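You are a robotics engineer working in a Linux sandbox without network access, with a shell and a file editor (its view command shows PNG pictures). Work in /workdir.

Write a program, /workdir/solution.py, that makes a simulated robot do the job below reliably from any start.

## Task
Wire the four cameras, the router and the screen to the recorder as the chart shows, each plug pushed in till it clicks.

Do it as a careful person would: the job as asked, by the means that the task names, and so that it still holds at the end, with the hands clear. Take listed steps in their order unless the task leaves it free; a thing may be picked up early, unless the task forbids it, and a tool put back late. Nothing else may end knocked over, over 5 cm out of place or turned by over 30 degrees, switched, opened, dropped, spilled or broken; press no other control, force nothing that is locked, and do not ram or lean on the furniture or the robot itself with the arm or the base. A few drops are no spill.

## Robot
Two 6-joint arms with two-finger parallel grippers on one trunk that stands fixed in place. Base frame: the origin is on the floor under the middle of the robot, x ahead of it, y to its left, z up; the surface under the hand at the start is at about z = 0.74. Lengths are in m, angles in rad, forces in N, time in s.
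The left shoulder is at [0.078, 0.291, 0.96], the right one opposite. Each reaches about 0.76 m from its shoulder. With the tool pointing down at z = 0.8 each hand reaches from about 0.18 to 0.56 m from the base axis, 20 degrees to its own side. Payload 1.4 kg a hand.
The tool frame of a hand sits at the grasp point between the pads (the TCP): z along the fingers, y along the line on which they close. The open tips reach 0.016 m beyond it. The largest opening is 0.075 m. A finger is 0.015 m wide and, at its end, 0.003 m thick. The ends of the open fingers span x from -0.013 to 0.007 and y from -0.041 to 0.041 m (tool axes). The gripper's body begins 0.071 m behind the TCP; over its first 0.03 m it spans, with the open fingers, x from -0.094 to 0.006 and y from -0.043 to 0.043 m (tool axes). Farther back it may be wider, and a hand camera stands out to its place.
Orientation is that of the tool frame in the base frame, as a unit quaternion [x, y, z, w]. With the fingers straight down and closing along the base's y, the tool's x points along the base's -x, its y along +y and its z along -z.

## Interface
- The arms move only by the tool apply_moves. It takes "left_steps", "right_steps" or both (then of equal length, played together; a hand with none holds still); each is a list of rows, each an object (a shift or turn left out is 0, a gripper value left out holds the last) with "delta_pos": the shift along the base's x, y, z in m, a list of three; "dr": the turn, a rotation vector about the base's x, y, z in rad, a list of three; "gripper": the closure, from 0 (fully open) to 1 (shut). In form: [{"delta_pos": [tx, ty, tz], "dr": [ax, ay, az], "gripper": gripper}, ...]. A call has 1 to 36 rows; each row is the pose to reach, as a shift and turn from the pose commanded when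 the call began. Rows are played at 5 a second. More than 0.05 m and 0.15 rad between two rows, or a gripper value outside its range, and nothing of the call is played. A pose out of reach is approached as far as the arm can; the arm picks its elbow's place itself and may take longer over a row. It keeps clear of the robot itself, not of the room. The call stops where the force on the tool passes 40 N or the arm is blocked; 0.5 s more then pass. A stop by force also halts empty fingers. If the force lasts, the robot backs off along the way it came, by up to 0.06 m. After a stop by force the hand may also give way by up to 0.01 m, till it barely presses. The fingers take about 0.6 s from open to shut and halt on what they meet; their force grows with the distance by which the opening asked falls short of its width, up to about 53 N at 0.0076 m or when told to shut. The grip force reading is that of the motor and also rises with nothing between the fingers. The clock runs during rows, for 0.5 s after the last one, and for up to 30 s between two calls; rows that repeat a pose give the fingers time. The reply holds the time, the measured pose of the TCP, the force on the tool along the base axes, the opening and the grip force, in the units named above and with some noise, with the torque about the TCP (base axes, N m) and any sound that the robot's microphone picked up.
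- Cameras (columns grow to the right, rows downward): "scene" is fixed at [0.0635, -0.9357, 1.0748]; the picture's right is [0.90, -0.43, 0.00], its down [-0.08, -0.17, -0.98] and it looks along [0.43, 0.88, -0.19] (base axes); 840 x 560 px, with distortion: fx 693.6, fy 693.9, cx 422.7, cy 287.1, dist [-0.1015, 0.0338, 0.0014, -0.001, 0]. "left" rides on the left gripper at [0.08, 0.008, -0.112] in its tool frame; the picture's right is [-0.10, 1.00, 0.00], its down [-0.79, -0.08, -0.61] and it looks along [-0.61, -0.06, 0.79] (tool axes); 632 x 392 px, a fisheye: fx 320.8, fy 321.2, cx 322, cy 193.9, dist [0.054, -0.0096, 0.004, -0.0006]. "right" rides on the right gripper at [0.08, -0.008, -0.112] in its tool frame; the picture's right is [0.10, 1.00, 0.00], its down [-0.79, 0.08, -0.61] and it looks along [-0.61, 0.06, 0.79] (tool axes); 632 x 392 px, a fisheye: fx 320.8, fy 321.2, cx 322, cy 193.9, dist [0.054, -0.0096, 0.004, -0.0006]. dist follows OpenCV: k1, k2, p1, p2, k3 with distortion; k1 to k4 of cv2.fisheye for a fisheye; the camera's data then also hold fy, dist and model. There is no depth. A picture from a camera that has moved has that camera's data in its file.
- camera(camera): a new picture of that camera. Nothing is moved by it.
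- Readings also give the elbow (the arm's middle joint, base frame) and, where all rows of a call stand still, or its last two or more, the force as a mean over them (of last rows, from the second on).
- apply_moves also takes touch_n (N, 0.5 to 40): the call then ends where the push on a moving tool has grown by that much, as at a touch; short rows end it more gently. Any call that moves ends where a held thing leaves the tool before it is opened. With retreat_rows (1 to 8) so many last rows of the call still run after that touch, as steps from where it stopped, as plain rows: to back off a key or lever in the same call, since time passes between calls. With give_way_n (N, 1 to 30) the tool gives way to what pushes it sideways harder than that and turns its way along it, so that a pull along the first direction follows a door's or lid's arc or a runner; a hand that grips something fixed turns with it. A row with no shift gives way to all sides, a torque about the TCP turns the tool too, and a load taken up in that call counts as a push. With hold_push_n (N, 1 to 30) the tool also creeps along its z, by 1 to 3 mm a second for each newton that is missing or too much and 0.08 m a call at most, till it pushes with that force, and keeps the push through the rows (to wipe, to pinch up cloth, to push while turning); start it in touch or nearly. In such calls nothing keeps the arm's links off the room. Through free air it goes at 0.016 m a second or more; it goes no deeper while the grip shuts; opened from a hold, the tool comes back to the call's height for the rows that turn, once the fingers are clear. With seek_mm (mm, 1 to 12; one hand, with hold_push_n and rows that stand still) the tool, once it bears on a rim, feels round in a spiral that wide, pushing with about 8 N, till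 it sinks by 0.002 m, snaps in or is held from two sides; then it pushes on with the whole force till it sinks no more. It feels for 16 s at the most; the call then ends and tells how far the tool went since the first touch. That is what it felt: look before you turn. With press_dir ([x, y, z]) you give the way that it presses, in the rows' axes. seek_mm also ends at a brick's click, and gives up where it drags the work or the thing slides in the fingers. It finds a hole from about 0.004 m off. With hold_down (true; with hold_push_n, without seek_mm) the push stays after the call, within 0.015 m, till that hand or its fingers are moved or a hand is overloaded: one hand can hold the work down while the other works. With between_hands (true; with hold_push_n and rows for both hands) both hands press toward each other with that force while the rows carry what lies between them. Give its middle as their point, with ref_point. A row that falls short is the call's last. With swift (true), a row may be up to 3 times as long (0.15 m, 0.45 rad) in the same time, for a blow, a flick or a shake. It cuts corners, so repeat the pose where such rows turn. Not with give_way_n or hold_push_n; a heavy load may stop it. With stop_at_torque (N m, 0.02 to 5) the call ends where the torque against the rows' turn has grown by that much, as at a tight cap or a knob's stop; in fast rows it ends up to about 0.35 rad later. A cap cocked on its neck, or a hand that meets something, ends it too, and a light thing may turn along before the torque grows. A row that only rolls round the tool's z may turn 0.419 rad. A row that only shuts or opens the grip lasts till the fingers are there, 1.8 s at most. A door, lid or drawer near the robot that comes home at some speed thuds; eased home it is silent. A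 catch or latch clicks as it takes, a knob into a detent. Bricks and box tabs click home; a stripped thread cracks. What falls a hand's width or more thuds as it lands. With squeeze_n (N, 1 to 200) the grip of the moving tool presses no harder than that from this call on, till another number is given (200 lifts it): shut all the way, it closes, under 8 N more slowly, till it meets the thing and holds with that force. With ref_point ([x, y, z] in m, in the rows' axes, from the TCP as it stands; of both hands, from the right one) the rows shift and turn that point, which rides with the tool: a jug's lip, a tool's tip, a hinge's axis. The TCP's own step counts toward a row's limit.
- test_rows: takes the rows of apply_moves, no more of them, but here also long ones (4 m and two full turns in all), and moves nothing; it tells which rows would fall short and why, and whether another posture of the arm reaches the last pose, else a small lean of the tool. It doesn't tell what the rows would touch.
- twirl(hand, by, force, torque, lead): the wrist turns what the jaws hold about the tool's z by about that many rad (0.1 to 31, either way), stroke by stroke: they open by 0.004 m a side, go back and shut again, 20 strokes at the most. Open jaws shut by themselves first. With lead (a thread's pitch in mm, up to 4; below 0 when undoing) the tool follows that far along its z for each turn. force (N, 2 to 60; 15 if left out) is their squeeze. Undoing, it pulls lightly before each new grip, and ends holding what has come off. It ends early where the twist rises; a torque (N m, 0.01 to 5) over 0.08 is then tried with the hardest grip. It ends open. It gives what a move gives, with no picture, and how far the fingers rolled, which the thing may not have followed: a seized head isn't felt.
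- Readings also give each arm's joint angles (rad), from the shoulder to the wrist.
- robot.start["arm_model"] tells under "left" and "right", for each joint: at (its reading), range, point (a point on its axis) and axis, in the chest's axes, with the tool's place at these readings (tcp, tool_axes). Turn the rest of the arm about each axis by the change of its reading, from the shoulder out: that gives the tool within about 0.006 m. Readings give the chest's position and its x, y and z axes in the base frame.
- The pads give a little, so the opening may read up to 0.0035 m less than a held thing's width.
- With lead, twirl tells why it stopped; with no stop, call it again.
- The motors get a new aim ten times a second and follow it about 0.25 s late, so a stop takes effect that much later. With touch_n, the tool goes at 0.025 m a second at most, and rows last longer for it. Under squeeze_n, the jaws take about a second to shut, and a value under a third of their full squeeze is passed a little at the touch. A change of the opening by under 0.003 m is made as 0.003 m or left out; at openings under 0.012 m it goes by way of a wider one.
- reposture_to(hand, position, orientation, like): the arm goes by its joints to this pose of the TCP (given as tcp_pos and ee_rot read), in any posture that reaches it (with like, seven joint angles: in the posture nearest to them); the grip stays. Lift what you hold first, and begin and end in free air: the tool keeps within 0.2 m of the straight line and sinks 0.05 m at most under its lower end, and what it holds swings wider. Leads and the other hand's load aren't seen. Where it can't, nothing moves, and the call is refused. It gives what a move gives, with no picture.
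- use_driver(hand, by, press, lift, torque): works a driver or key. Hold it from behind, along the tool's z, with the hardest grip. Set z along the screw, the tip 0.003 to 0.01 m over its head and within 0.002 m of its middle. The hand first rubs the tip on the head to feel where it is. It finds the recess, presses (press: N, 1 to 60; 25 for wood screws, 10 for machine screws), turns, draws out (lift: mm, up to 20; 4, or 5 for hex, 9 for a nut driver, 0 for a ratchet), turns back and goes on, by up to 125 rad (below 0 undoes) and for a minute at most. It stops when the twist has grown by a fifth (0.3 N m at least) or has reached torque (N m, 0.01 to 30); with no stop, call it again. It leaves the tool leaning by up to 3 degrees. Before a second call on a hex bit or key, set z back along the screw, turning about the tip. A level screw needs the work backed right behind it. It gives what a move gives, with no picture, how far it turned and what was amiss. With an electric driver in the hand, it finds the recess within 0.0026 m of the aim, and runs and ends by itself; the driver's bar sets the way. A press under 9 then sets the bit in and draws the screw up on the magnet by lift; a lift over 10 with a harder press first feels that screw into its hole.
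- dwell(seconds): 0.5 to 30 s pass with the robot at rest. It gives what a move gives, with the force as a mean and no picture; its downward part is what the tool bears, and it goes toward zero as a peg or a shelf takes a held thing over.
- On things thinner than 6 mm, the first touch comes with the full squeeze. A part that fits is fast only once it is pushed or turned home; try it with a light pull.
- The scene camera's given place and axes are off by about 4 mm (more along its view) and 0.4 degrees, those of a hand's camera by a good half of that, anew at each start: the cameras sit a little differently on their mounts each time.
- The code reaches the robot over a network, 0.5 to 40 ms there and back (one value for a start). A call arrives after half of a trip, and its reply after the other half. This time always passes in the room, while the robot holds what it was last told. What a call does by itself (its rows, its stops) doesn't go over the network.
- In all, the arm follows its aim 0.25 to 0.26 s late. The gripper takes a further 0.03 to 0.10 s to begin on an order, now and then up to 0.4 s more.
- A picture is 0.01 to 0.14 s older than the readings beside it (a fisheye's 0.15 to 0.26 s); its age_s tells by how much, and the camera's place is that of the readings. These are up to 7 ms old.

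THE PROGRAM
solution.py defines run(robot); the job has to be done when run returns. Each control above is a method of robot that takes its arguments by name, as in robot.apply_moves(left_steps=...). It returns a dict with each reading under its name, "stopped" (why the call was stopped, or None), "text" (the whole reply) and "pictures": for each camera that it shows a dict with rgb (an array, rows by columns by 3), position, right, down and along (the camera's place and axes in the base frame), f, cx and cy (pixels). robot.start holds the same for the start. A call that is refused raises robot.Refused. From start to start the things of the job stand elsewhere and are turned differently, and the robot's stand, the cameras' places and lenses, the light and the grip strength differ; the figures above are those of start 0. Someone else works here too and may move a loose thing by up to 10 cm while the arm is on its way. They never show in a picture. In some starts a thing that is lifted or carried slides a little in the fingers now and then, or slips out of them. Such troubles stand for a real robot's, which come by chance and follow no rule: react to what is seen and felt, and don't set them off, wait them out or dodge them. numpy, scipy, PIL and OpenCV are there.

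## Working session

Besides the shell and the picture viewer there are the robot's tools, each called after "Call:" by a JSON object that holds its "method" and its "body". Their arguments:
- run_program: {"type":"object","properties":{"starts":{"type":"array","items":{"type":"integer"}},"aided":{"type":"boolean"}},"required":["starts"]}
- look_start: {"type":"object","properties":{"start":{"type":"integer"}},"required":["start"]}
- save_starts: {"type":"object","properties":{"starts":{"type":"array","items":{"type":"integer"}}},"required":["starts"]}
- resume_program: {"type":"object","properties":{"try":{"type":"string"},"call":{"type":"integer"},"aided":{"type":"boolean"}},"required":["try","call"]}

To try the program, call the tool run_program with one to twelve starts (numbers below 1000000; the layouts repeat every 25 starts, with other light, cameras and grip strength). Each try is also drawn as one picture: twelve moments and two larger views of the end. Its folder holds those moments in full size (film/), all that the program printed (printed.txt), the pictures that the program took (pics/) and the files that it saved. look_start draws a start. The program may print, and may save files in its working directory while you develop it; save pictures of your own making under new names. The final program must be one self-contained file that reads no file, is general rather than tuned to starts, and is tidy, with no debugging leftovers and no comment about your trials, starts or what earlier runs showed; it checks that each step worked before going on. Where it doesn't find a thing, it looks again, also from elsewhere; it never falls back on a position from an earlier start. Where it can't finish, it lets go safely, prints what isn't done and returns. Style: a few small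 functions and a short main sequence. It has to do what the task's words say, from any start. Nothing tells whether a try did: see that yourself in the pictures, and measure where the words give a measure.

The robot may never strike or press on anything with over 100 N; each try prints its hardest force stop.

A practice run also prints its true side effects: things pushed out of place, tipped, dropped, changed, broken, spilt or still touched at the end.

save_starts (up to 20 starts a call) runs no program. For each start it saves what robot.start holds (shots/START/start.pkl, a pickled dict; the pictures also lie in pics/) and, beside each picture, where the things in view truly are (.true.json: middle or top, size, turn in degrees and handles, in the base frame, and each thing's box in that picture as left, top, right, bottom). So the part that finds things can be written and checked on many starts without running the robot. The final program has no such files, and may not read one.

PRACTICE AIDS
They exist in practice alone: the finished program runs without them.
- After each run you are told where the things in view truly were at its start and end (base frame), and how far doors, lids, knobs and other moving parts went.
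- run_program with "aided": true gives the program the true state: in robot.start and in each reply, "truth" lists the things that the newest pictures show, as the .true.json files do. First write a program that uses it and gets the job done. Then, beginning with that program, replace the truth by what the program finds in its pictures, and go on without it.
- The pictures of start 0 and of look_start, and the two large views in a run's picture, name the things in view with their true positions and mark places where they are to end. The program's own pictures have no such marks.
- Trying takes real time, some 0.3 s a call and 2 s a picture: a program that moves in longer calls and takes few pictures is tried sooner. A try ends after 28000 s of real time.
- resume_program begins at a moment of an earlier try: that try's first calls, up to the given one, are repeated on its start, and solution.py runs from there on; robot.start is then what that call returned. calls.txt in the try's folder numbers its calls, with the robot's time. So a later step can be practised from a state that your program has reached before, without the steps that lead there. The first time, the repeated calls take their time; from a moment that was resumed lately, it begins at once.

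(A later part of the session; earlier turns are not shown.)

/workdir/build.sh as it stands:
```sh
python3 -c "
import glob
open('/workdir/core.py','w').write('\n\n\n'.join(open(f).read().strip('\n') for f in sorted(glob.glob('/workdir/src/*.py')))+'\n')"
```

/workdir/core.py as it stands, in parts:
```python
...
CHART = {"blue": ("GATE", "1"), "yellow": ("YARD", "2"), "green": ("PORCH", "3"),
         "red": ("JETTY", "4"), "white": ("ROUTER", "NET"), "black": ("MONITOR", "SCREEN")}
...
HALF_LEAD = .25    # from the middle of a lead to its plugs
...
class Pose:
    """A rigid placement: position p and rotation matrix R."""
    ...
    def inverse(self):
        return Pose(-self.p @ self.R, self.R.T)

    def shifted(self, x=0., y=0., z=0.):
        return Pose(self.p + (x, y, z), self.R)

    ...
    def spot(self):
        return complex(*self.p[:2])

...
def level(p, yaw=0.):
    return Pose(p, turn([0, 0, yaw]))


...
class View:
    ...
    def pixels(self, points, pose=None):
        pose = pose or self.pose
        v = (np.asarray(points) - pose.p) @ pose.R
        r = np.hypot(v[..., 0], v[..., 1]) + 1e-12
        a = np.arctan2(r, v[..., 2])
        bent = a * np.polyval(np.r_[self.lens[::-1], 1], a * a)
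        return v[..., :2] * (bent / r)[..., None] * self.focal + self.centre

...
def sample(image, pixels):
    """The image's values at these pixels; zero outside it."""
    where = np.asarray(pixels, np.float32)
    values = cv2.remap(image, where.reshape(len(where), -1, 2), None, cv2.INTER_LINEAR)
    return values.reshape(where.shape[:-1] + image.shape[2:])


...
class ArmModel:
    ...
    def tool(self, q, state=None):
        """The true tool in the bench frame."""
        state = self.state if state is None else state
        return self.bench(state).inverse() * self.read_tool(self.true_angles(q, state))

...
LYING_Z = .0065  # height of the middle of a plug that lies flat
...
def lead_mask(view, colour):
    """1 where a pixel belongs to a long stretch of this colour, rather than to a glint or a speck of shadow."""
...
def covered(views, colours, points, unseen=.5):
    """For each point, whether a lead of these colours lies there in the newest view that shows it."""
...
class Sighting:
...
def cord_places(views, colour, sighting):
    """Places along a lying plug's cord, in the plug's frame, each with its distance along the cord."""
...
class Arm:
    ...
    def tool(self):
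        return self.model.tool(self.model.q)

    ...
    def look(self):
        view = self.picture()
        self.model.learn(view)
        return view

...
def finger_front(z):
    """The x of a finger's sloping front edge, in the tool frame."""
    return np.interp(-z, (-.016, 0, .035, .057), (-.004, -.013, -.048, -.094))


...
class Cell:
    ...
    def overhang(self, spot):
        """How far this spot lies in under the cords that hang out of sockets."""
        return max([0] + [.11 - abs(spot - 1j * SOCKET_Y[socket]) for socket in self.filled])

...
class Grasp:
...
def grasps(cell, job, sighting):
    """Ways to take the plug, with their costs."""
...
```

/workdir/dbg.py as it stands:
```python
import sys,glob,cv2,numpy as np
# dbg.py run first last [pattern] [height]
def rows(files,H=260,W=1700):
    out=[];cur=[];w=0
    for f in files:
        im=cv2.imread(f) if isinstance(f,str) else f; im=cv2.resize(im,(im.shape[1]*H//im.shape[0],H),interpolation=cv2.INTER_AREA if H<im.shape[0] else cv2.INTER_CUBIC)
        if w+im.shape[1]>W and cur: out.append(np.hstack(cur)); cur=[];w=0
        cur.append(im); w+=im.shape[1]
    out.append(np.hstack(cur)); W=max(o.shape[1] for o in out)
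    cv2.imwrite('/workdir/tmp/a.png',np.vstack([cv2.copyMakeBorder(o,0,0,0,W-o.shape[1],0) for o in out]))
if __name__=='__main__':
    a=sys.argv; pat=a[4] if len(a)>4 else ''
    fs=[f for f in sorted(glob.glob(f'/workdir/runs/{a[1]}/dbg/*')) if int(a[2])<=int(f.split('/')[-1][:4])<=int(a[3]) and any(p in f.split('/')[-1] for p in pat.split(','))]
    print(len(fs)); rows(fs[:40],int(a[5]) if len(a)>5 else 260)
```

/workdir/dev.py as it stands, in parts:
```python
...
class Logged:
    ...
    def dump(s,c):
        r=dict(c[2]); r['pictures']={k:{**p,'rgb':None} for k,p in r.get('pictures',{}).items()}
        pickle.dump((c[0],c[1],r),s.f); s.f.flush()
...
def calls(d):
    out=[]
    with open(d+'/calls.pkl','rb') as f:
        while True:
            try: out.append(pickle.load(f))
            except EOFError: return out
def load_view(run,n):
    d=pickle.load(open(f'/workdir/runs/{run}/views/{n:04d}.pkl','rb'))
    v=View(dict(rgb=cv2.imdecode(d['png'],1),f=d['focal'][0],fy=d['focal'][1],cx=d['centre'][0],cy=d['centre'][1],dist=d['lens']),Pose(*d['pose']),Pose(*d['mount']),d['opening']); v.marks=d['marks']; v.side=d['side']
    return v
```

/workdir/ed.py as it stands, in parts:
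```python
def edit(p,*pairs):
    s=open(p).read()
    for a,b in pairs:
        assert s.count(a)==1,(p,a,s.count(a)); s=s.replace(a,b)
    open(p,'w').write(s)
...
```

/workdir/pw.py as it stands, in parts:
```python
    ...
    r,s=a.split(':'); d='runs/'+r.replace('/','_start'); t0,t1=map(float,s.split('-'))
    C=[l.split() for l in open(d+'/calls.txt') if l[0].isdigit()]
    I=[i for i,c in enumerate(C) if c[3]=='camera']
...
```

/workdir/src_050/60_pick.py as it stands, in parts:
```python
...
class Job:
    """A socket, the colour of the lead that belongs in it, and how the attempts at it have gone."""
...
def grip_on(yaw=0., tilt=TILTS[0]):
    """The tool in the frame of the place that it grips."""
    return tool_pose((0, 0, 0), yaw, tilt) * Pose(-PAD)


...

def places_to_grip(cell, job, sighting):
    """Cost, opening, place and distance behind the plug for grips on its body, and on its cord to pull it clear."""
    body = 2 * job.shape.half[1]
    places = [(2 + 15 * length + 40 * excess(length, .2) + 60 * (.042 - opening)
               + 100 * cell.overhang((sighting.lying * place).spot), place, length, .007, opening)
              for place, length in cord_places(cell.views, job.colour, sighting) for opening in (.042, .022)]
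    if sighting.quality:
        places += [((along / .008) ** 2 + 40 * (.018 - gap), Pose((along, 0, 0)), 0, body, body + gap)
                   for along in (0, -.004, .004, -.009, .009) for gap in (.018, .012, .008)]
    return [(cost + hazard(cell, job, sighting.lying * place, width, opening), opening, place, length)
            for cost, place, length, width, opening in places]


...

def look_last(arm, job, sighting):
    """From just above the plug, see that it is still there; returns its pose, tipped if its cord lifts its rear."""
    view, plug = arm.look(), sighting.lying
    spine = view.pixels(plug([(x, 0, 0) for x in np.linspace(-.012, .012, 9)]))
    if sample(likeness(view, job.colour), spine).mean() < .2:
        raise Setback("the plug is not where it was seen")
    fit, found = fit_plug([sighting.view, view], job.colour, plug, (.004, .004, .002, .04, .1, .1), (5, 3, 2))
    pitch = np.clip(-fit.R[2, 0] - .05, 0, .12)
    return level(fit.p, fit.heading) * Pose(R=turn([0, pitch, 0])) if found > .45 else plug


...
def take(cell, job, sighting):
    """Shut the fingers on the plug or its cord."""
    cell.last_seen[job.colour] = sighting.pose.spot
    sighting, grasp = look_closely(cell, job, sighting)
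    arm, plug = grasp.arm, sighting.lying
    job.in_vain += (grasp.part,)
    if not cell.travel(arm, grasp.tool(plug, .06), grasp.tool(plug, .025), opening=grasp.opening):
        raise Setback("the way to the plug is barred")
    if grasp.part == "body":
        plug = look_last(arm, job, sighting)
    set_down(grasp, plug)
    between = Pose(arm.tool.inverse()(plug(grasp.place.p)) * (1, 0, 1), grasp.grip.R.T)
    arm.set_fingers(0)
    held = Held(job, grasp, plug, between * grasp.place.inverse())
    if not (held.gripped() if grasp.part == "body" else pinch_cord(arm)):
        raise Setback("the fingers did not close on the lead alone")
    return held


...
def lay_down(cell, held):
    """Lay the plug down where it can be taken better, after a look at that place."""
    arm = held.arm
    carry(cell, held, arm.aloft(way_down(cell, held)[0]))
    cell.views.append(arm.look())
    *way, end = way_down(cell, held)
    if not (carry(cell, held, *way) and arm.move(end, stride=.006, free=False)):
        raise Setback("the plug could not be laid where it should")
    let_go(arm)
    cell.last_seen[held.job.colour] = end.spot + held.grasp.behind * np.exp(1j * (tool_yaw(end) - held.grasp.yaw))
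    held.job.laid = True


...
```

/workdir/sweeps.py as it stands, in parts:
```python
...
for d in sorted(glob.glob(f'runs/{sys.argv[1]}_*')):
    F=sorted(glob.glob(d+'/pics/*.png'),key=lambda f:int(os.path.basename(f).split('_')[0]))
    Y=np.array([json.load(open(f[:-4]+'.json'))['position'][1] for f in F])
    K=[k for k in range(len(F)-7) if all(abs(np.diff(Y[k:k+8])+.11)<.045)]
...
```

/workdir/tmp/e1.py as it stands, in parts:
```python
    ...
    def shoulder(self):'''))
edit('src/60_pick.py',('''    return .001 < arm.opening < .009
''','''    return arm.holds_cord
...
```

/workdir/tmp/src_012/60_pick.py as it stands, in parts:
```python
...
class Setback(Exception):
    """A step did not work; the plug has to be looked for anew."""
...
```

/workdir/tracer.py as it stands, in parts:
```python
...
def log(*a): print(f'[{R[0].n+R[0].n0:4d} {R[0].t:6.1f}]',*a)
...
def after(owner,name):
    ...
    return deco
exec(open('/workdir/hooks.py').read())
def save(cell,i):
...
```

```bash
cd /workdir && cat > t61.py <<'EOF'
from dev import *
import re
G=pickle.load(open('tmp/grasps.pkl','rb'))
def aloft_in(views,colours,points,least=2):
    count=np.zeros(len(points)); best=np.zeros(len(points)); like={c:np.ones(len(points)) for c in colours}
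    for v in views:
        px=v.pixels(points); shown=(sample(v.clear,px)>.5)&(np.linalg.norm(points-v.pose.p,axis=-1)<.45); count+=shown
        for c in colours: like[c]=np.where(shown,np.minimum(like[c],sample(cv2.dilate(lead_mask(v,c),np.ones((3,3))),px)),like[c])
    return (np.max(list(like.values()),axis=0)>.5)&(count>=least)
out=[]
for g in G:
    cols=[c for c in CHART if c!=g['col'] and set(CHART[c])&g['filled']]
    if not cols or g['hover'] is None: continue
    m=re.search(r'at \[\s*(-?\d+)\.\s+(-?\d+)\.\] (-?\d+) q([\d.]+) (\w+) (-?\d+) t(-?[\d.]+) (rev)? l(\S+) w(\S+) o(\d+)',g['g'])
    x,y,h,q,_,al,t,rev,l,w,o=m.groups()
    plug=level((int(x)/1e3,int(y)/1e3,LYING_Z),np.radians(int(h))); tilt=float(t)*(-1 if rev else 1)
    gr=Grasp(None,int(o)/1e3,np.pi*bool(rev),tilt,Pose((int(al)/1e3,0,0)),lean=float(l),twist=float(w))
    V=[load_view(g['run'],n) for n in g['views'][-4:]]; H=load_view(g['run'],g['hover'])
    col=np.array(list(product(np.arange(-.03,.0201,.002),(-.005,0,.005),np.arange(.012,.05,.002))))
    P=(plug*gr.place).shifted(z=-LYING_Z)(col); T=gr.tool(plug).inverse()(P)
    inside=(T[:,0]<.008)&(T[:,0]>finger_front(T[:,2])-.002)
    a=aloft_in(V,cols,P); b=aloft_in(V+[H],cols,P)
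    g['snag']=((a&inside).sum(),(b&inside).sum(),(a&(abs(col[:,0]+.004)<.015)).sum(),len(V)); g['z']=col[b&inside,2].mean() if (b&inside).any() else 0; g['plug']=(plug.p,plug.R); out.append(g)
pickle.dump(out,open('tmp/snags.pkl','wb'))
print(len(out))
for g in out:
    bad=g['out'] and ('holds' in g['out'][0] or 'caught' in g['out'][0])
    if max(g['snag'][:3])>2 or bad: print(g['run'],g['n'],g['col'],g['snag'],'z%.0f'%(1e3*g['z']),g['g'][8:30],g['g'].split()[-1],g['shut'][5:11],[o[-14:] for o in g['out']])
EOF
time python3 t61.py | sed 's/np.int64//g' | cut -c1-200
```

```text
581
030_start101 455 red ((3), (1), (0), 2) z40 at [-135.   52.] -88 q 0.1 0.015  ['ok']
030_start102 553 red ((60), (4), (43), 4) z24 at [-144.   87.] -96 q 13.1 0.0153 [' the plug back']
030_start102 643 red ((6), (0), (22), 2) z0 at [-162. -118.] -76 q 0.0 0.0151 ['ok']
030_start110 408 red ((126), (67), (64), 4) z28 at [-123.  154.] -79 q 12.5 0.0154 ['ok']
030_start110 568 blue ((5), (3), (25), 4) z26 at [-115.   59.] -79 q 7.0 0.0151 ['ok']
030_start111 508 red ((0), (0), (10), 2) z0 at [-118.   35.] -19 q 3.0 0.008  ['the lead alone']
030_start111 544 red ((87), (70), (76), 4) z37 at [-113.   14.] -23 q 11.4 0.0154 ['hand is caught']
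030_start111 836 blue ((37), (9), (79), 3) z34 at [-92. 298.] 41 q0.8 6.4 0.015  ['ok']
030_start113 299 green ((0), (0), (4), 2) z0 at [-197.  107.] 127 q 3.6 0.0153 ['ok']
030_start115 275 green ((15), (12), (1), 4) z30 at [-185.  177.] 25 q0 4.0 0.0122 ['ok']
030_start115 775 red ((125), (91), (121), 4) z28 at [-170.  130.] -62 q 14.1 0.0151 ['ok']
030_start116 262 yellow ((54), (46), (55), 2) z48 at [ -29. -136.] 88 q0 1.5 0.015  ['ok']
030_start116 575 red ((0), (0), (12), 2) z0 at [-204.  156.] 47 q0 0.0 0.015  ['ok']
030_start118 636 blue ((43), (31), (34), 3) z17 at [-169.  159.] -36 q 5.9 0.0151 [' the plug back']
030_start118 852 red ((27), (1), (0), 2) z22 at [-133. -158.] -70 q 0.3 0.0188 ['ok']
030_start118 1067 black ((291), (227), (283), 4) z30 at [-121.  -77.] -159  9.7 0.0191 ['laid']
030_start118 1091 black ((10), (10), (11), 3) z13 at [-133.  -88.] -148  9.2 0.0125 ['laid']
030_start120 678 blue ((0), (3), (0), 2) z42 at [-289.   58.] -87 q 0.0 0.016  ['ok']
030_start124 325 green ((4), (0), (0), 4) z0 at [-196. -123.] 86 q0 0.0 0.0152 ['ok']
030_start124 507 red ((103), (31), (68), 2) z35 at [-140.  -98.] -98 q 0.0 0.0152 ['ok']
034_start127 578 blue ((70), (13), (145), 4) z47 at [-223.   63.] -97 q 4.3 0.0 42 ['the lead alone']
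034_start127 962 blue ((26), (0), (2), 2) z0 at [-50. 324.] 28 q0.9 2.0 0.0153 ['ok']
034_start133 581 red ((16), (0), (6), 2) z0 at [-138.  134.] 37 q0 1.4 0.0154 ['ok']
034_start135 450 red ((74), (74), (88), 4) z22 at [-111.   79.] -52 q 11.2 0.0152 [' the plug back']
034_start135 663 red ((1), (0), (16), 3) z0 at [ -89. -128.] 38 q0 0.0 0.0125 ['ok']
034_start135 893 black ((31), (29), (7), 3) z46 at [-112. -208.] 118 q 1.8 0.0121 ['laid']
034_start136 512 red ((23), (13), (28), 2) z22 at [-134.   10.] -86 q 3.0 0.0151 ['of the fingers']
034_start136 648 blue ((10), (0), (2), 3) z0 at [-160.  243.] -60 q 2.0 0.0151 ['ok']
034_start138 109 black ((0), (23), (0), 2) z41 at [-40. -69.] 66 q0.8 5.1 0.0192 ['ok']
034_start138 366 green ((0), (0), (0), 4) z0 at [-233.   24.] 176 q 0.7 0.0123 [' the plug back']
034_start138 499 green ((0), (0), (0), 2) z0 at [-212.   13.] 127 q 0.2 0.0153 [' the plug down']
034_start138 524 red ((44), (38), (28), 3) z20 at [-115.   51.] -72 q 4.8 0.015  [' the plug back']
034_start138 649 red ((218), (159), (242), 2) z43 at [-42. 116.] 2 q0.62 9.9 0.015  ['hand is caught']
034_start138 708 red ((212), (149), (203), 4) z34 at [-117.  -37.] 22 q0 10.8 0.0123 ['hand is caught']
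034_start138 782 red ((0), (0), (3), 2) z0 at [-183.  -62.] 12 q0 0.0 0.012  ['ok']
034_start138 1026 green ((47), (10), (61), 4) z39 at [-88.  51.] 9 q0.66 12.2 0.0153 ['ok']
034_start140 1057 blue ((0), (0), (0), 3) z0 at [-146.  134.] -65 q 2.4 0.0154 [' the plug back']
034_start141 114 black ((0), (0), (8), 2) z0 at [-33. -52.] 83 q0.8 8.7 0.0193 ['ok']
034_start141 193 yellow ((30), (30), (47), 2) z46 at [ -29. -137.] 85 q0 6.6 0.0153 ['ok']
034_start141 245 yellow ((59), (59), (90), 2) z46 at [-44.  31.] 34 q0.9 9.2 0.0 37 ['the lead alone']
034_start141 427 red ((3), (0), (21), 2) z0 at [-127.   81.] 6 q0. 1.7 0.0151 ['ok']
034_start141 500 red ((56), (7), (88), 2) z38 at [-83. -80.] 37 q0.5 9.0 0.012  ['ok']
034_start143 117 black ((3), (0), (3), 2) z0 at [-43. -80.] 102 q0. 4.4 0.0192 ['ok']
034_start143 693 blue ((2), (0), (4), 4) z0 at [-163.  174.] -16 q 4.6 0.0152 ['ok']
034_start143 897 red ((12), (5), (3), 4) z16 at [-63. -72.] 28 q0.7 2.3 0.0146 ['ok']
034_start145 568 blue ((100), (58), (133), 4) z20 at [-222.   37.] -79 q 8.5 0.0148 [' the plug back']
034_start147 413 red ((4), (2), (44), 2) z27 at [-127.  154.] -70 q 5.9 0.0055 ['the lead alone']
034_start147 661 blue ((32), (13), (56), 2) z21 at [-134.   18.] -87 q 7.9 0.0145 [' the plug back']
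034_start147 735 blue ((10), (7), (0), 2) z35 at [-115.   11.] -77 q 3.1 0.0152 ['ok']
034_start148 226 yellow ((3), (3), (20), 2) z26 at [-129. -145.] 77 q0 3.2 0.0153 ['ok']
034_start148 388 red ((3), (0), (0), 2) z0 at [-130.  109.] -81 q 1.5 0.015  ['ok']
034_start149 301 green ((0), (0), (0), 4) z0 at [-196. -124.] 85 q0 5.2 0.0156 [' the plug back']
034_start149 631 red ((1), (0), (6), 2) z0 at [-53.  56.] 49 q0.8 2.1 0.0156 ['ok']
036_start158 328 yellow ((55), (14), (4), 3) z30 at [-236.  -31.] 94 q0 0.1 0.0152 ['laid']
036_start158 646 red ((0), (0), (3), 4) z0 at [-119.  118.] -157  9.3 0.0125 [' the plug back']
036_start158 694 red ((36), (0), (36), 4) z0 at [-149.   66.] -148  5.9 0.0 46 ['the lead alone']
036_start158 756 red ((47), (11), (21), 4) z31 at [-62.  22.] -25 q0. 12.3 0.0122 [' the plug back']
036_start158 797 red ((20), (15), (30), 4) z48 at [-67.  24.] -169 q0 9.9 0.0034 ['the lead alone']
036_start158 857 blue ((49), (18), (75), 2) z40 at [-155.   20.] -81 q 2.0 0.0152 ['ok']
036_start158 1038 red ((4), (3), (1), 4) z21 at [-51.  15.] -4 q0.7 11.7 0.0122 ['of the fingers']
036_start158 1166 red ((2), (2), (3), 4) z50 at [-69.  11.] 48 q0.6 12.9 0.0122 ['hand is caught']
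036_start158 1299 red ((0), (149), (0), 4) z27 at [-75. -45.] -117 q0 11.7 0.003  ['the lead alone']
036_start158 1353 red ((69), (17), (98), 4) z46 at [-36.  -5.] -27 q0. 13.6 0.0072 ['the lead alone']
036_start161 477 blue ((6), (3), (0), 2) z27 at [-193.  138.] -102  0.0 0.015  ['laid']
036_start163 163 black ((0), (5), (0), 3) z46 at [-40. -71.] 67 q0.7 3.3 0.0191 ['ok']
036_start165 409 green ((62), (31), (37), 3) z25 at [-149.  101.] 133 q 13.9 0.0122 ['here it should']
036_start165 787 green ((6), (0), (19), 2) z0 at [-160.   76.] 107 q 0.0 0.0151 [' the plug back']
036_start165 829 green ((2), (2), (11), 4) z40 at [-150.   85.] 115 q 3.4 0.0 40 ['the lead alone']
036_start165 840 green ((24), (21), (39), 2) z41 at [-149.   86.] 108 q 2.6 0.0 43 ['the lead alone']
036_start165 872 green ((3), (0), (8), 2) z0 at [-158.   73.] 91 q0 0.1 0.0 43 ['the lead alone']
036_start165 945 green ((3), (3), (18), 4) z43 at [-151.   83.] 111 q 0.8 0.0 45 ['the lead alone']
036_start165 956 green ((3), (0), (3), 2) z0 at [-148.   84.] 110 q 4.2 0.0 45 ['the lead alone']
036_start165 1044 green ((0), (14), (1), 3) z14 at [-147.   78.] 97 q0 13.1 0.0151 [' the plug back']
036_start166 264 yellow ((24), (24), (46), 3) z49 at [ -29. -137.] 77 q0 6.4 0.0152 ['ok']
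036_start168 649 blue ((33), (9), (31), 4) z18 at [-158.  149.] -33 q 9.6 0.0151 ['laid']
036_start173 243 yellow ((5), (3), (16), 2) z27 at [-125. -144.] 76 q0 2.7 0.015  [' the plug back']
036_start173 344 yellow ((61), (0), (10), 2) z0 at [-200.   97.] 88 q0 4.0 0.0146 ['ok']
036_start173 597 red ((146), (102), (186), 3) z41 at [ -30. -305.] 20 q0 14.0 0.0154 [' the plug back']
036_start173 892 red ((69), (44), (78), 3) z20 at [-137. -268.] -20 q 9.0 0.0122 [' the plug back']
036_start173 929 red ((51), (31), (65), 4) z20 at [-145. -250.] -19 q 9.0 0.0122 [' the plug back']
036_start173 982 red ((6), (0), (24), 2) z0 at [-189. -169.] -23 q 2.1 0.0154 ['ok']
036_start174 363 green ((8), (8), (9), 4) z17 at [-236. -120.] 86 q0 10.1 0.015  ['ok']
036_start174 509 red ((8), (2), (30), 4) z26 at [-124.  -90.] 61 q0 0.9 0.015  [' the plug back']
036_start174 930 blue ((4), (0), (1), 2) z0 at [-192.  159.] -115  0.0 0.015  ['ok']
037_start185 896 red ((36), (1), (93), 2) z50 at [-144.   60.] 82 q0 0.0 0.0153 ['ok']
037_start186 272 blue ((43), (34), (42), 4) z25 at [-193.  137.] -100  10.5 0.015  ['ok']
037_start193 660 red ((24), (0), (35), 4) z0 at [-175.  256.] 78 q0 0.4 0.012  ['ok']
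037_start195 587 yellow ((81), (12), (81), 2) z29 at [-114.  181.] -48 q 9.3 0.0148 ['laid']
037_start198 597 red ((6), (0), (0), 2) z0 at [-155.   71.] 79 q0 0.0 0.0152 ['ok']
037_start199 116 black ((0), (0), (0), 2) z0 at [-41. -74.] 83 q0.9 0.0 0.0192 ['hand is caught']
real	2m1.812s
user	1m54.234s
sys	0m4.832s
```

```bash
cd /workdir && cat > pk.py <<'EOF'
# pk.py 051/226 t0 t1 : only the pictures taken just before each grip (close look + hover)
from dev import *
from dbg import rows
import glob,json
ims=[]
for a in sys.argv[1:]:
    r,t0,t1=a.split(':'); d='runs/'+r.replace('/','_start'); t0,t1=float(t0),float(t1)
    C=[l.split() for l in open(d+'/calls.txt') if l[0].isdigit()]
    K=[k for k,c in enumerate(C) if c[3]=='camera']
    F=sorted(glob.glob(d+'/pics/*.png'),key=lambda f:int(os.path.basename(f).split('_')[0]))[3:]
    for i,(k,f) in enumerate(zip(K,F)):
        t=float(C[k][1])
        if not t0<=t<=t1 or i+1>=len(K): continue
        j=json.load(open(f[:-4]+'.json')); p=j['position']
        if abs(j['along'][2]+.62)<.06 and .905<p[2]<.94:
            im=cv2.imread(f); g=im[200:260,290:350].mean()
            im=im[::-1,::-1].copy(); cv2.putText(im,f'{r[4:]} {t:.0f} {p[0]:.2f} {p[1]:.2f} {p[2]:.2f}',(3,24),0,.9,(0,255,0),2); ims.append(im)
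rows(ims,int(os.environ.get('H',210))); print(len(ims))
EOF
python3 pk.py 051/226:400:900 051/232:450:750 051/242:900:1600
```

```text
27
```

View /workdir/tmp/a.png

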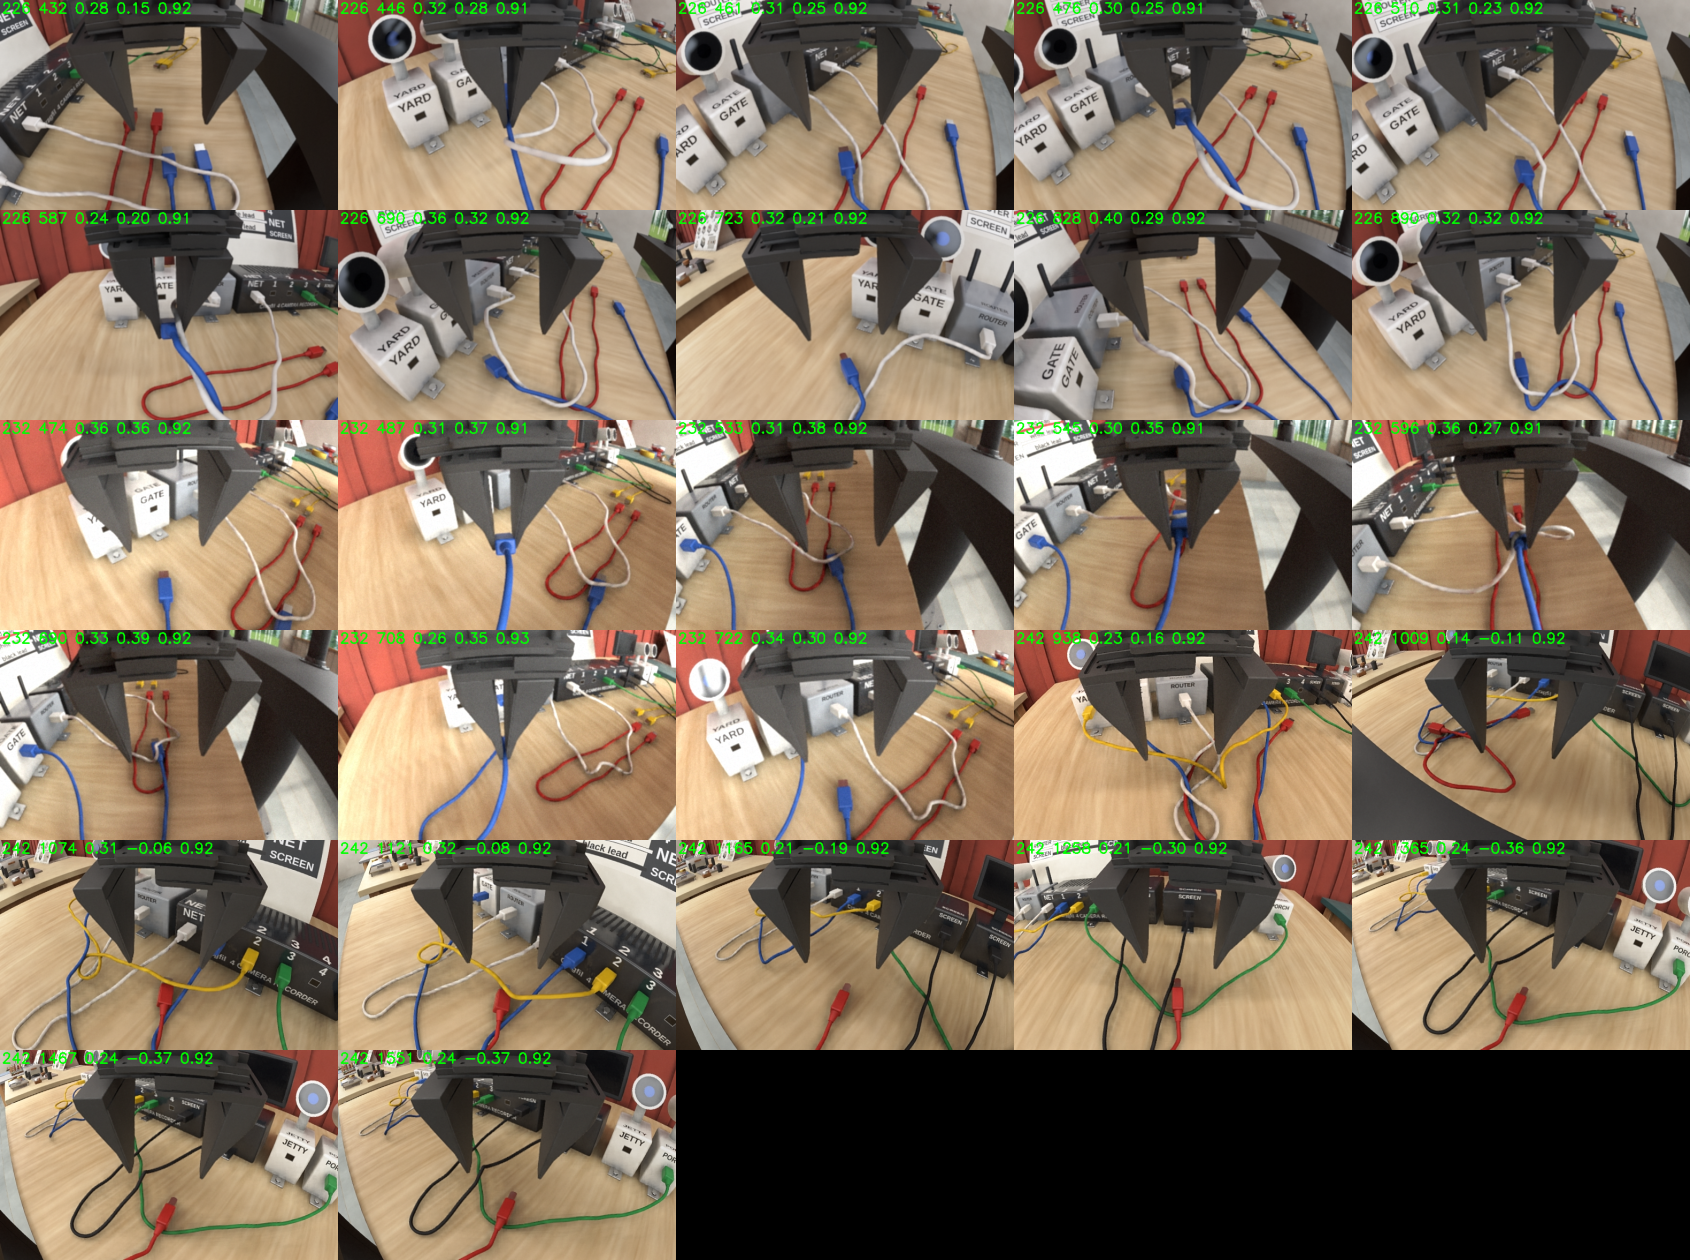

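```bash
cd /workdir && cat > t62.py <<'EOF'
from dev import *
import re
G=pickle.load(open('tmp/grasps.pkl','rb')); part=int(sys.argv[1])
def raised(views,colours,spot,r=.05):
    near=np.arange(-r,r,.002)
    grid=np.stack(np.meshgrid(spot.real+near,spot.imag+near,np.arange(.012,.045,.002)),axis=-1).reshape(-1,3)
    found=[np.zeros((0,3))]
    for c in colours:
        P,count=grid,np.zeros(len(grid))
        for k,v in enumerate(views[::-1]):
            if not len(P): break
            px=v.pixels(P); n=len(px); px=np.pad(px,((0,-n%100),(0,0))).reshape(-1,100,2)
            shown=(sample(v.clear,px)>.5).ravel()[:n]&(np.linalg.norm(P-v.pose.p,axis=-1)<.45)
            hit=(sample(cv2.dilate(lead_mask(v,c),np.ones((3,3))),px)>.5).ravel()[:n]
            keep=hit|~shown; P,count=P[keep],(count+shown)[keep]
        found.append(P[count>1])
    return np.vstack(found)
out=[]
for g in G[part::2]:
    cols=[c for c in CHART if c!=g['col'] and set(CHART[c])&g['filled']]
    if not cols: continue
    m=re.search(r'at \[\s*(-?\d+)\.\s+(-?\d+)\.\] (-?\d+) q([\d.]+) (\w+) (-?\d+) t(-?[\d.]+) (rev)? l(\S+) w(\S+) o(\d+)',g['g'])
    x,y,h,q,_,al,t,rev,l,w,o=m.groups()
    plug=level((int(x)/1e3,int(y)/1e3,LYING_Z),np.radians(int(h))); tilt=float(t)*(-1 if rev else 1)
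    V=[load_view(g['run'],n) for n in g['views'][-6:]]; place=Pose((int(al)/1e3,0,0))
    if g['hover']: V.append(load_view(g['run'],g['hover']))
    else:
        pl=list(cord_places(V,g['col'],Sighting(plug,float(q),V[-1],0 if float(q) else HALF_LEAD-.026)))
        pl=[p for p,_ in pl if abs(p.p[0]-place.p[0])<.004]
        if not pl: continue
        place=pl[0]
    gr=Grasp(None,int(o)/1e3,np.pi*bool(rev),tilt,place,lean=float(l),twist=float(w)); T=gr.tool(plug)
    g['cloud']=raised(V,cols,(plug*place).spot).astype('f'); g['tool']=(T.p,T.R); g['place']=((plug*place).p,(plug*place).R); g['o']=gr.opening; g['nv']=len(V); out.append(g)
pickle.dump(out,open(f'tmp/snags{part}.pkl','wb'))
EOF
cat > t63.py <<'EOF'
from dev import *
G=sum([pickle.load(open(f'tmp/snags{k}.pkl','rb')) for k in (0,1)],[])
def cnt(g,top,half,m=.002):
    P=g['cloud']; P=P[P[:,2]<top]; x,y,z=Pose(*g['tool']).inverse()(P).T
    return int(np.sum((x<.006+m)&(x>finger_front(z)-m)&(abs(y)<half)))
def cls(g): 
    o=(g['out'] or ['?'])[0]
    return 'bad' if 'holds' in o or 'caught' in o or 'laid where' in o else 'ok' if o in('ok','HAULED') or (o=='laid' and not g['hover']) else 'meh'
from collections import Counter
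for name,S in (('body',[g for g in G if g['hover']]),('cord',[g for g in G if not g['hover']])):
    print(name,Counter(map(cls,S)))
    for top in (.031,.037,.045):
      for m in (0,.003):
        print(top,m,*[f"{th}:"+'/'.join(str(sum(cls(g)==k and cnt(g,top,.008,m)>th for g in S)) for k in('bad','meh','ok')) for th in (5,10,20,30,50,80,120)])
EOF
(OMP_NUM_THREADS=1 python3 t62.py 0 & OMP_NUM_THREADS=1 python3 t62.py 1; wait); python3 t63.py
```

```text
body Counter({'ok': 472, 'meh': 84, 'bad': 25})
0.031 0 5:12/8/11 10:11/6/8 20:9/4/4 30:9/1/3 50:9/1/2 80:8/1/2 120:0/1/0
0.031 0.003 5:15/11/15 10:12/11/13 20:12/6/6 30:11/2/5 50:9/1/2 80:9/1/2 120:2/1/0
0.037 0 5:15/8/14 10:14/7/13 20:12/5/5 30:12/2/5 50:11/1/4 80:8/1/2 120:1/1/1
0.037 0.003 5:17/13/19 10:15/11/16 20:14/7/13 30:14/6/9 50:12/1/4 80:10/1/3 120:3/1/1
0.045 0 5:15/10/21 10:14/9/18 20:13/6/11 30:13/3/8 50:12/1/5 80:11/1/3 120:4/1/1
0.045 0.003 5:17/17/25 10:15/15/23 20:15/8/17 30:15/7/13 50:12/3/7 80:12/2/4 120:6/1/1
cord Counter({'ok': 112, 'meh': 25, 'bad': 20})
0.031 0 5:8/4/6 10:8/3/6 20:7/1/6 30:6/1/6 50:3/0/6 80:2/0/2 120:0/0/2
0.031 0.003 5:9/4/9 10:9/4/7 20:8/3/7 30:7/2/6 50:6/0/6 80:2/0/5 120:0/0/2
0.037 0 5:10/6/11 10:10/6/10 20:9/5/7 30:7/1/7 50:4/0/6 80:4/0/4 120:0/0/2
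0.037 0.003 5:10/6/13 10:10/6/11 20:10/6/11 30:9/5/9 50:7/0/8 80:4/0/6 120:1/0/4
0.045 0 5:12/6/15 10:12/6/14 20:10/5/14 30:8/5/12 50:5/2/10 80:5/2/8 120:1/2/6
0.045 0.003 5:12/6/16 10:12/6/15 20:12/6/14 30:11/6/12 50:9/2/11 80:5/2/10 120:2/2/7
```

```bash
cd /workdir && cat > e.py <<'EOF'
from ed import *
edit('src/60_pick.py',
('''def places_to_grip(cell, job, sighting):''','''def snag(cell, job, tool):
    """How much of other cords the views agree to be up between the fingers in this pose; from 1 on, one is caught."""
    gap = tool([(x, y, z) for z in np.arange(-.04, .016, .002) for x in np.arange(.005, finger_front(z), -.002)
                for y in np.linspace(-.006, .006, 4)])
    gap, caught = gap[abs(gap[:, 2] - .024) < .013], 0
    for colour in filter(cell.anchors, job.other_colours):
        seen = np.array([covered([view], [colour], gap, np.nan) for view in cell.views[-7:]])
        caught += np.sum(((seen > .05).sum(axis=0) > 1) & ~(seen <= .05).any(axis=0))
    return caught / 11


def places_to_grip(cell, job, sighting):'''),
('''               + 100 * cell.overhang((sighting.lying * place).spot), place, length, .007, opening)
''','''               + min(4, 2 * snag(cell, job, sighting.lying * place * grip_on(0, .25)))
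               + 100 * cell.overhang((sighting.lying * place).spot), place, length, .007, opening)
'''),
('''def look_last(arm, job, sighting):
    """From just above the plug, see that it is still there; returns its pose, tipped if its cord lifts its rear."""
    view, plug = arm.look(), sighting.lying
''','''def look_last(view, job, sighting):
    """From just above the plug, see that it is still there; returns its pose, tipped if its cord lifts its rear."""
    plug = sighting.lying
'''),
('''        plug = look_last(arm, job, sighting)
''','''        cell.views.append(arm.look())
        plug = look_last(cell.views[-1], job, sighting)
        if job.in_vain.count("body") == 1 and snag(cell, job, grasp.tool(plug)) > 1 + job.attempts / 3:
            raise Setback("another cord runs over the plug")
'''))
EOF
python3 e.py && sh build.sh && python3 smoke.py -l; cat > t64.py <<'EOF'
from dev import *
from types import SimpleNamespace as NS
G=pickle.load(open(f'tmp/snags{sys.argv[1]}.pkl','rb')); T=0
for g in G:
    x,y,z=Pose(*g['tool']).inverse()(g['cloud']).T
    if np.sum((x<.01)&(x>finger_front(z)-.004)&(abs(y)<.01))<3: continue
    V=[load_view(g['run'],n) for n in g['views'][-6:]+([g['hover']] if g['hover'] else [])]
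    cell=NS(views=V,anchors=lambda c:set(CHART[c])&g['filled']); j=Job(g['col'],'1')
    snag(cell,j,Pose(*g['tool'])); t=time.time(); s=snag(cell,j,Pose(*g['tool'])); T=max(T,time.time()-t)
    if s>.4: print('body' if g['hover'] else 'cord','%4.1f'%s,g['run'],g['n'],g['col'],g['shut'][5:11],[o[-12:] for o in g['out']])
print('time',T)
EOF
(python3 t64.py 0 > tmp/o0 & python3 t64.py 1 > tmp/o1; wait); sort tmp/o0 tmp/o1
for r in 034 036 037; do cat runs/${r}_*/out.txt | awk '/=====/{c=$0; sub(/.*\(/,"",c); sub(/,.*/,"",c)} / measure /{t=$NF} / drawn /{d[c" "substr(t,1,3)]++} /PLUGGED/{p[c" "substr(t,1,3)]++} END{for(k in p) printf "%s ok%d drawn%d; ",k,p[k],d[k]; print ""}'; done
```

```text
body  0.5 030_start115 275 green 0.0122 ['ok']
body  0.5 034_start147 735 blue 0.0152 ['ok']
body  0.5 034_start149 631 red 0.0156 ['ok']
body  0.5 036_start158 328 yellow 0.0152 ['laid']
body  0.5 036_start158 857 blue 0.0152 ['ok']
body  0.6 030_start118 1091 black 0.0125 ['laid']
body  0.9 030_start111 836 blue 0.015  ['ok']
body  1.1 036_start174 363 green 0.015  ['ok']
body  1.3 036_start173 597 red 0.0154 ['he plug back']
body  2.0 030_start124 507 red 0.0152 ['ok']
body  2.1 030_start118 636 blue 0.0151 ['he plug back']
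body  2.1 034_start138 649 red 0.015  ['nd is caught']
body  2.5 030_start111 544 red 0.0154 ['nd is caught']
body  2.5 034_start145 568 blue 0.0148 ['he plug back']
body  2.6 034_start138 524 red 0.015  ['he plug back']
body  2.7 036_start173 929 red 0.0122 ['he plug back']
body  3.1 037_start186 272 blue 0.015  ['ok']
body  3.2 036_start165 409 green 0.0122 ['re it should']
body  3.3 036_start173 892 red 0.0122 ['he plug back']
body  4.3 036_start174 509 red 0.015  ['he plug back']
body  4.9 034_start135 450 red 0.0152 ['he plug back']
body  5.9 030_start110 408 red 0.0154 ['ok']
body  7.6 034_start138 708 red 0.0123 ['nd is caught']
body 13.0 030_start118 1067 black 0.0191 ['laid']
cord  0.5 034_start141 470 red 0.0025 ['he plug down']
cord  0.5 034_start149 508 red 0.0042 ['laid']
cord  0.5 036_start165 900 green 0.0 45 ['e lead alone']
cord  0.5 036_start173 907 red 0.0 45 ['e lead alone']
cord  0.6 034_start138 577 red 0.0021 ['laid']
cord  0.6 034_start143 792 red 0.0 50 ['e lead alone']
cord  0.7 034_start136 527 red 0.0025 ['nd is caught']
cord  0.8 030_start118 605 red 0.0 41 ['e lead alone']
cord  0.8 034_start138 736 red 0.0114 ['e lead alone']
cord  1.0 034_start143 808 red 0.0028 ['he plug down']
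cord  1.1 030_start111 395 red 0.0032 ['he plug back']
cord  1.1 034_start149 598 red 0.0023 ['laid']
cord  1.4 030_start115 688 red 0.0039 ['laid']
cord  1.5 034_start135 428 red 0.0023 ['nd is caught']
cord  2.1 030_start111 520 red 0.0045 ['he plug back']
cord  2.1 036_start165 922 green 0.0025 ['laid']
cord  2.4 036_start158 1108 red 0.003  ['he plug back']
cord  2.6 034_start127 428 red 0.0034 ['laid']
cord  2.7 034_start138 559 red 0.0027 ['laid']
cord  2.7 034_start143 674 blue 0.0037 ['he plug back']
cord  3.0 034_start147 717 blue 0.0032 ['nd is caught']
cord  6.0 030_start111 738 red 0.0035 ['laid']
cord  8.2 036_start165 1155 green 0.0042 ['laid']
time 0.015543460845947266
time 0.01883983612060547
'white' 0.5 ok2 drawn0; 'red' 0.7 ok17 drawn0; 'red' 0.8 ok3 drawn0; 'white' 0.6 ok18 drawn0; 'white' 0.7 ok4 drawn0; 'green' 0.6 ok9 drawn0; 'yellow' 0.6 ok10 drawn0; 'green' 0.7 ok12 drawn2; 'yellow' 0.7 ok14 drawn4; 'green' 0.8 ok1 drawn1; 'black' 0.6 ok18 drawn7; 'black' 0.7 ok7 drawn2; 'blue' 0.6 ok6 drawn0; 'blue' 0.7 ok16 drawn0; 'blue' 0.8 ok2 drawn0; 'red' 0.6 ok4 drawn0; 
'white' 0.5 ok1 drawn1; 'red' 0.7 ok12 drawn5; 'red' 0.8 ok1 drawn2; 'white' 0.6 ok20 drawn2; 'white' 0.7 ok3 drawn0; 'green' 0.5 ok1 drawn0; 'green' 0.6 ok7 drawn0; 'yellow' 0.6 ok11 drawn0; 'yellow' 0.7 ok12 drawn0; 'green' 0.7 ok14 drawn1; 'green' 0.8 ok1 drawn1; 'black' 0.5 ok1 drawn0; 'black' 0.6 ok16 drawn1; 'black' 0.7 ok7 drawn0; 'blue' 0.6 ok9 drawn0; 'blue' 0.7 ok12 drawn2; 'blue' 0.8 ok1 drawn0; 'red' 0.4 ok1 drawn0; 'red' 0.5 ok1 drawn0; 'red' 0.6 ok9 drawn1; 
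'white' 0.5 ok1 drawn0; 'red' 0.7 ok13 drawn0; 'red' 0.8 ok3 drawn0; 'white' 0.6 ok18 drawn0; 'white' 0.7 ok5 drawn0; 'green' 0.5 ok1 drawn0; 'yellow' 0.6 ok5 drawn0; 'green' 0.6 ok10 drawn1; 'yellow' 0.7 ok16 drawn11; 'green' 0.7 ok13 drawn1; 'yellow' 0.8 ok3 drawn1; 'black' 0.6 ok20 drawn1; 'black' 0.7 ok3 drawn1; 'blue' 0.6 ok8 drawn0; 'blue' 0.7 ok14 drawn1; 'blue' 0.8 ok2 drawn0; 'red' 0.6 ok8 drawn0; smoke ok
```

```bash
cd /workdir && cat > e.py <<'EOF'
from ed import *
edit('src/60_pick.py',
('''if job.in_vain.count("body") == 1 and snag(cell, job, grasp.tool(plug)) > 1 + job.attempts / 3:''','''if snag(cell, job, grasp.tool(plug)) > 1.3 ** job.attempts:'''))
open('hooks.py','a').write('''
@after(core,'snag')
def _(r,cell,j,tool):
    if cell.views[-1].opening<.055 and r: log('snag %.1f'%r)
''')
EOF
python3 e.py && sh build.sh && python3 smoke.py -l && ls tmp/cold tmp/quick tmp/more 2>&1; rm -f tmp/cold tmp/quick tmp/more; echo 560 > tmp/limit; cp stub.py solution.py
```

```text
ls: cannot access 'tmp/quick': No such file or directory
ls: cannot access 'tmp/more': No such file or directory
tmp/cold
smoke ok
```

Call:
{"method": "run_program", "body": {"starts": [228,232]}}

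```text
start 228: the program ran to its end; ended at 592 s after 409 calls; force stops 0; side effects: none; picture: runs/052_start228/film.png
truly, at the start (base frame, m): blue lead middle [0.34, 0.044, 0.743]; blue plug middle [0.285, -0.097, 0.746], turned 166.0 degrees; blue plug middle [0.324, -0.106, 0.746], turned 166.0 degrees; yellow lead middle [0.404, -0.393, 0.743]; yellow plug middle [0.384, -0.244, 0.746], turned 0.0 degrees; yellow plug middle [0.424, -0.244, 0.746], turned 0.0 degrees; green lead middle [0.305, -0.455, 0.743]; green plug middle [0.296, -0.305, 0.746], turned -4.0 degrees; green plug middle [0.336, -0.308, 0.746], turned -4.0 degrees; red lead middle [0.408, 0.02, 0.744]; red plug middle [0.369, -0.125, 0.746], turned 173.0 degrees; red plug middle [0.409, -0.132, 0.746], turned 174.0 degrees; white lead middle [0.457, 0.052, 0.744]; white plug middle [0.484, -0.094, 0.746], turned -165.0 degrees; white plug middle [0.514, -0.089, 0.746], turned -165.0 degrees; black lead middle [0.5, -0.463, 0.743]
truly, at the end (base frame, m): blue lead middle [0.401, -0.008, 0.76]; blue plug middle [0.536, -0.121, 0.785], turned -90.0 degrees; blue plug middle [0.536, 0.1, 0.785], turned -89.0 degrees; yellow lead middle [0.403, -0.393, 0.743]; yellow plug middle [0.384, -0.244, 0.746], turned 1.0 degrees; yellow plug middle [0.424, -0.244, 0.746], turned -2.0 degrees; green lead middle [0.444, -0.389, 0.781]; green plug middle [0.536, -0.213, 0.785], turned -90.0 degrees; green plug middle [0.536, -0.575, 0.785], turned -92.0 degrees; red lead middle [0.376, 0.032, 0.745]; red plug middle [0.379, -0.119, 0.746], turned -172.0 degrees; red plug middle [0.404, -0.114, 0.746], turned -177.0 degrees; white lead middle [0.41, 0.019, 0.757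]; white plug middle [0.536, -0.075, 0.785], turned -91.0 degrees; white plug middle [0.536, 0.011, 0.785], turned -89.0 degrees; black lead middle [0.439, -0.428, 0.782]

start 232: the program ran to its end; ended at 567 s after 395 calls; force stops 0; side effects: none; picture: runs/052_start232/film.png
truly, at the start (base frame, m): blue lead middle [0.332, 0.253, 0.744]; blue plug middle [0.327, 0.102, 0.746], turned -174.0 degrees; blue plug middle [0.367, 0.106, 0.746], turned -175.0 degrees; yellow lead middle [0.393, -0.218, 0.743]; yellow plug middle [0.385, -0.067, 0.746], turned 0.0 degrees; yellow plug middle [0.425, -0.072, 0.746], turned -5.0 degrees; green lead middle [0.319, -0.292, 0.743]; green plug middle [0.283, -0.145, 0.746], turned 6.0 degrees; green plug middle [0.323, -0.141, 0.746], turned 6.0 degrees; red lead middle [0.363, 0.154, 0.743]; red plug middle [0.349, 0.004, 0.746], turned -178.0 degrees; red plug middle [0.389, 0.005, 0.746], turned -178.0 degrees; white lead middle [0.48, 0.171, 0.743]; white plug middle [0.462, 0.021, 0.746], turned -179.0 degrees; white plug middle [0.502, 0.022, 0.746], turned -179.0 degrees; black lead middle [0.465, -0.246, 0.743]
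truly, at the end (base frame, m): blue lead middle [0.399, 0.14, 0.763]; blue plug middle [0.536, 0.029, 0.785], turned -90.0 degrees; blue plug middle [0.536, 0.25, 0.785], turned -90.0 degrees; yellow lead middle [0.389, -0.218, 0.743]; yellow plug middle [0.385, -0.067, 0.746], turned 0.0 degrees; yellow plug middle [0.425, -0.072, 0.746], turned -5.0 degrees; green lead middle [0.425, -0.244, 0.766]; green plug middle [0.536, -0.063, 0.785], turned -90.0 degrees; green plug middle [0.536, -0.425, 0.785], turned -91.0 degrees; red lead middle [0.364, 0.154, 0.743]; red plug middle [0.349, 0.004, 0.746], turned -178.0 degrees; red plug middle [0.389, 0.005, 0.746], turned -178.0 degrees; white lead middle [0.393, 0.137, 0.761]; white plug middle [0.536, 0.075, 0.785], turned -91.0 degrees; white plug middle [0.536, 0.162, 0.785], turned -90.0 degrees; black lead middle [0.39, -0.204, 0.758]
```

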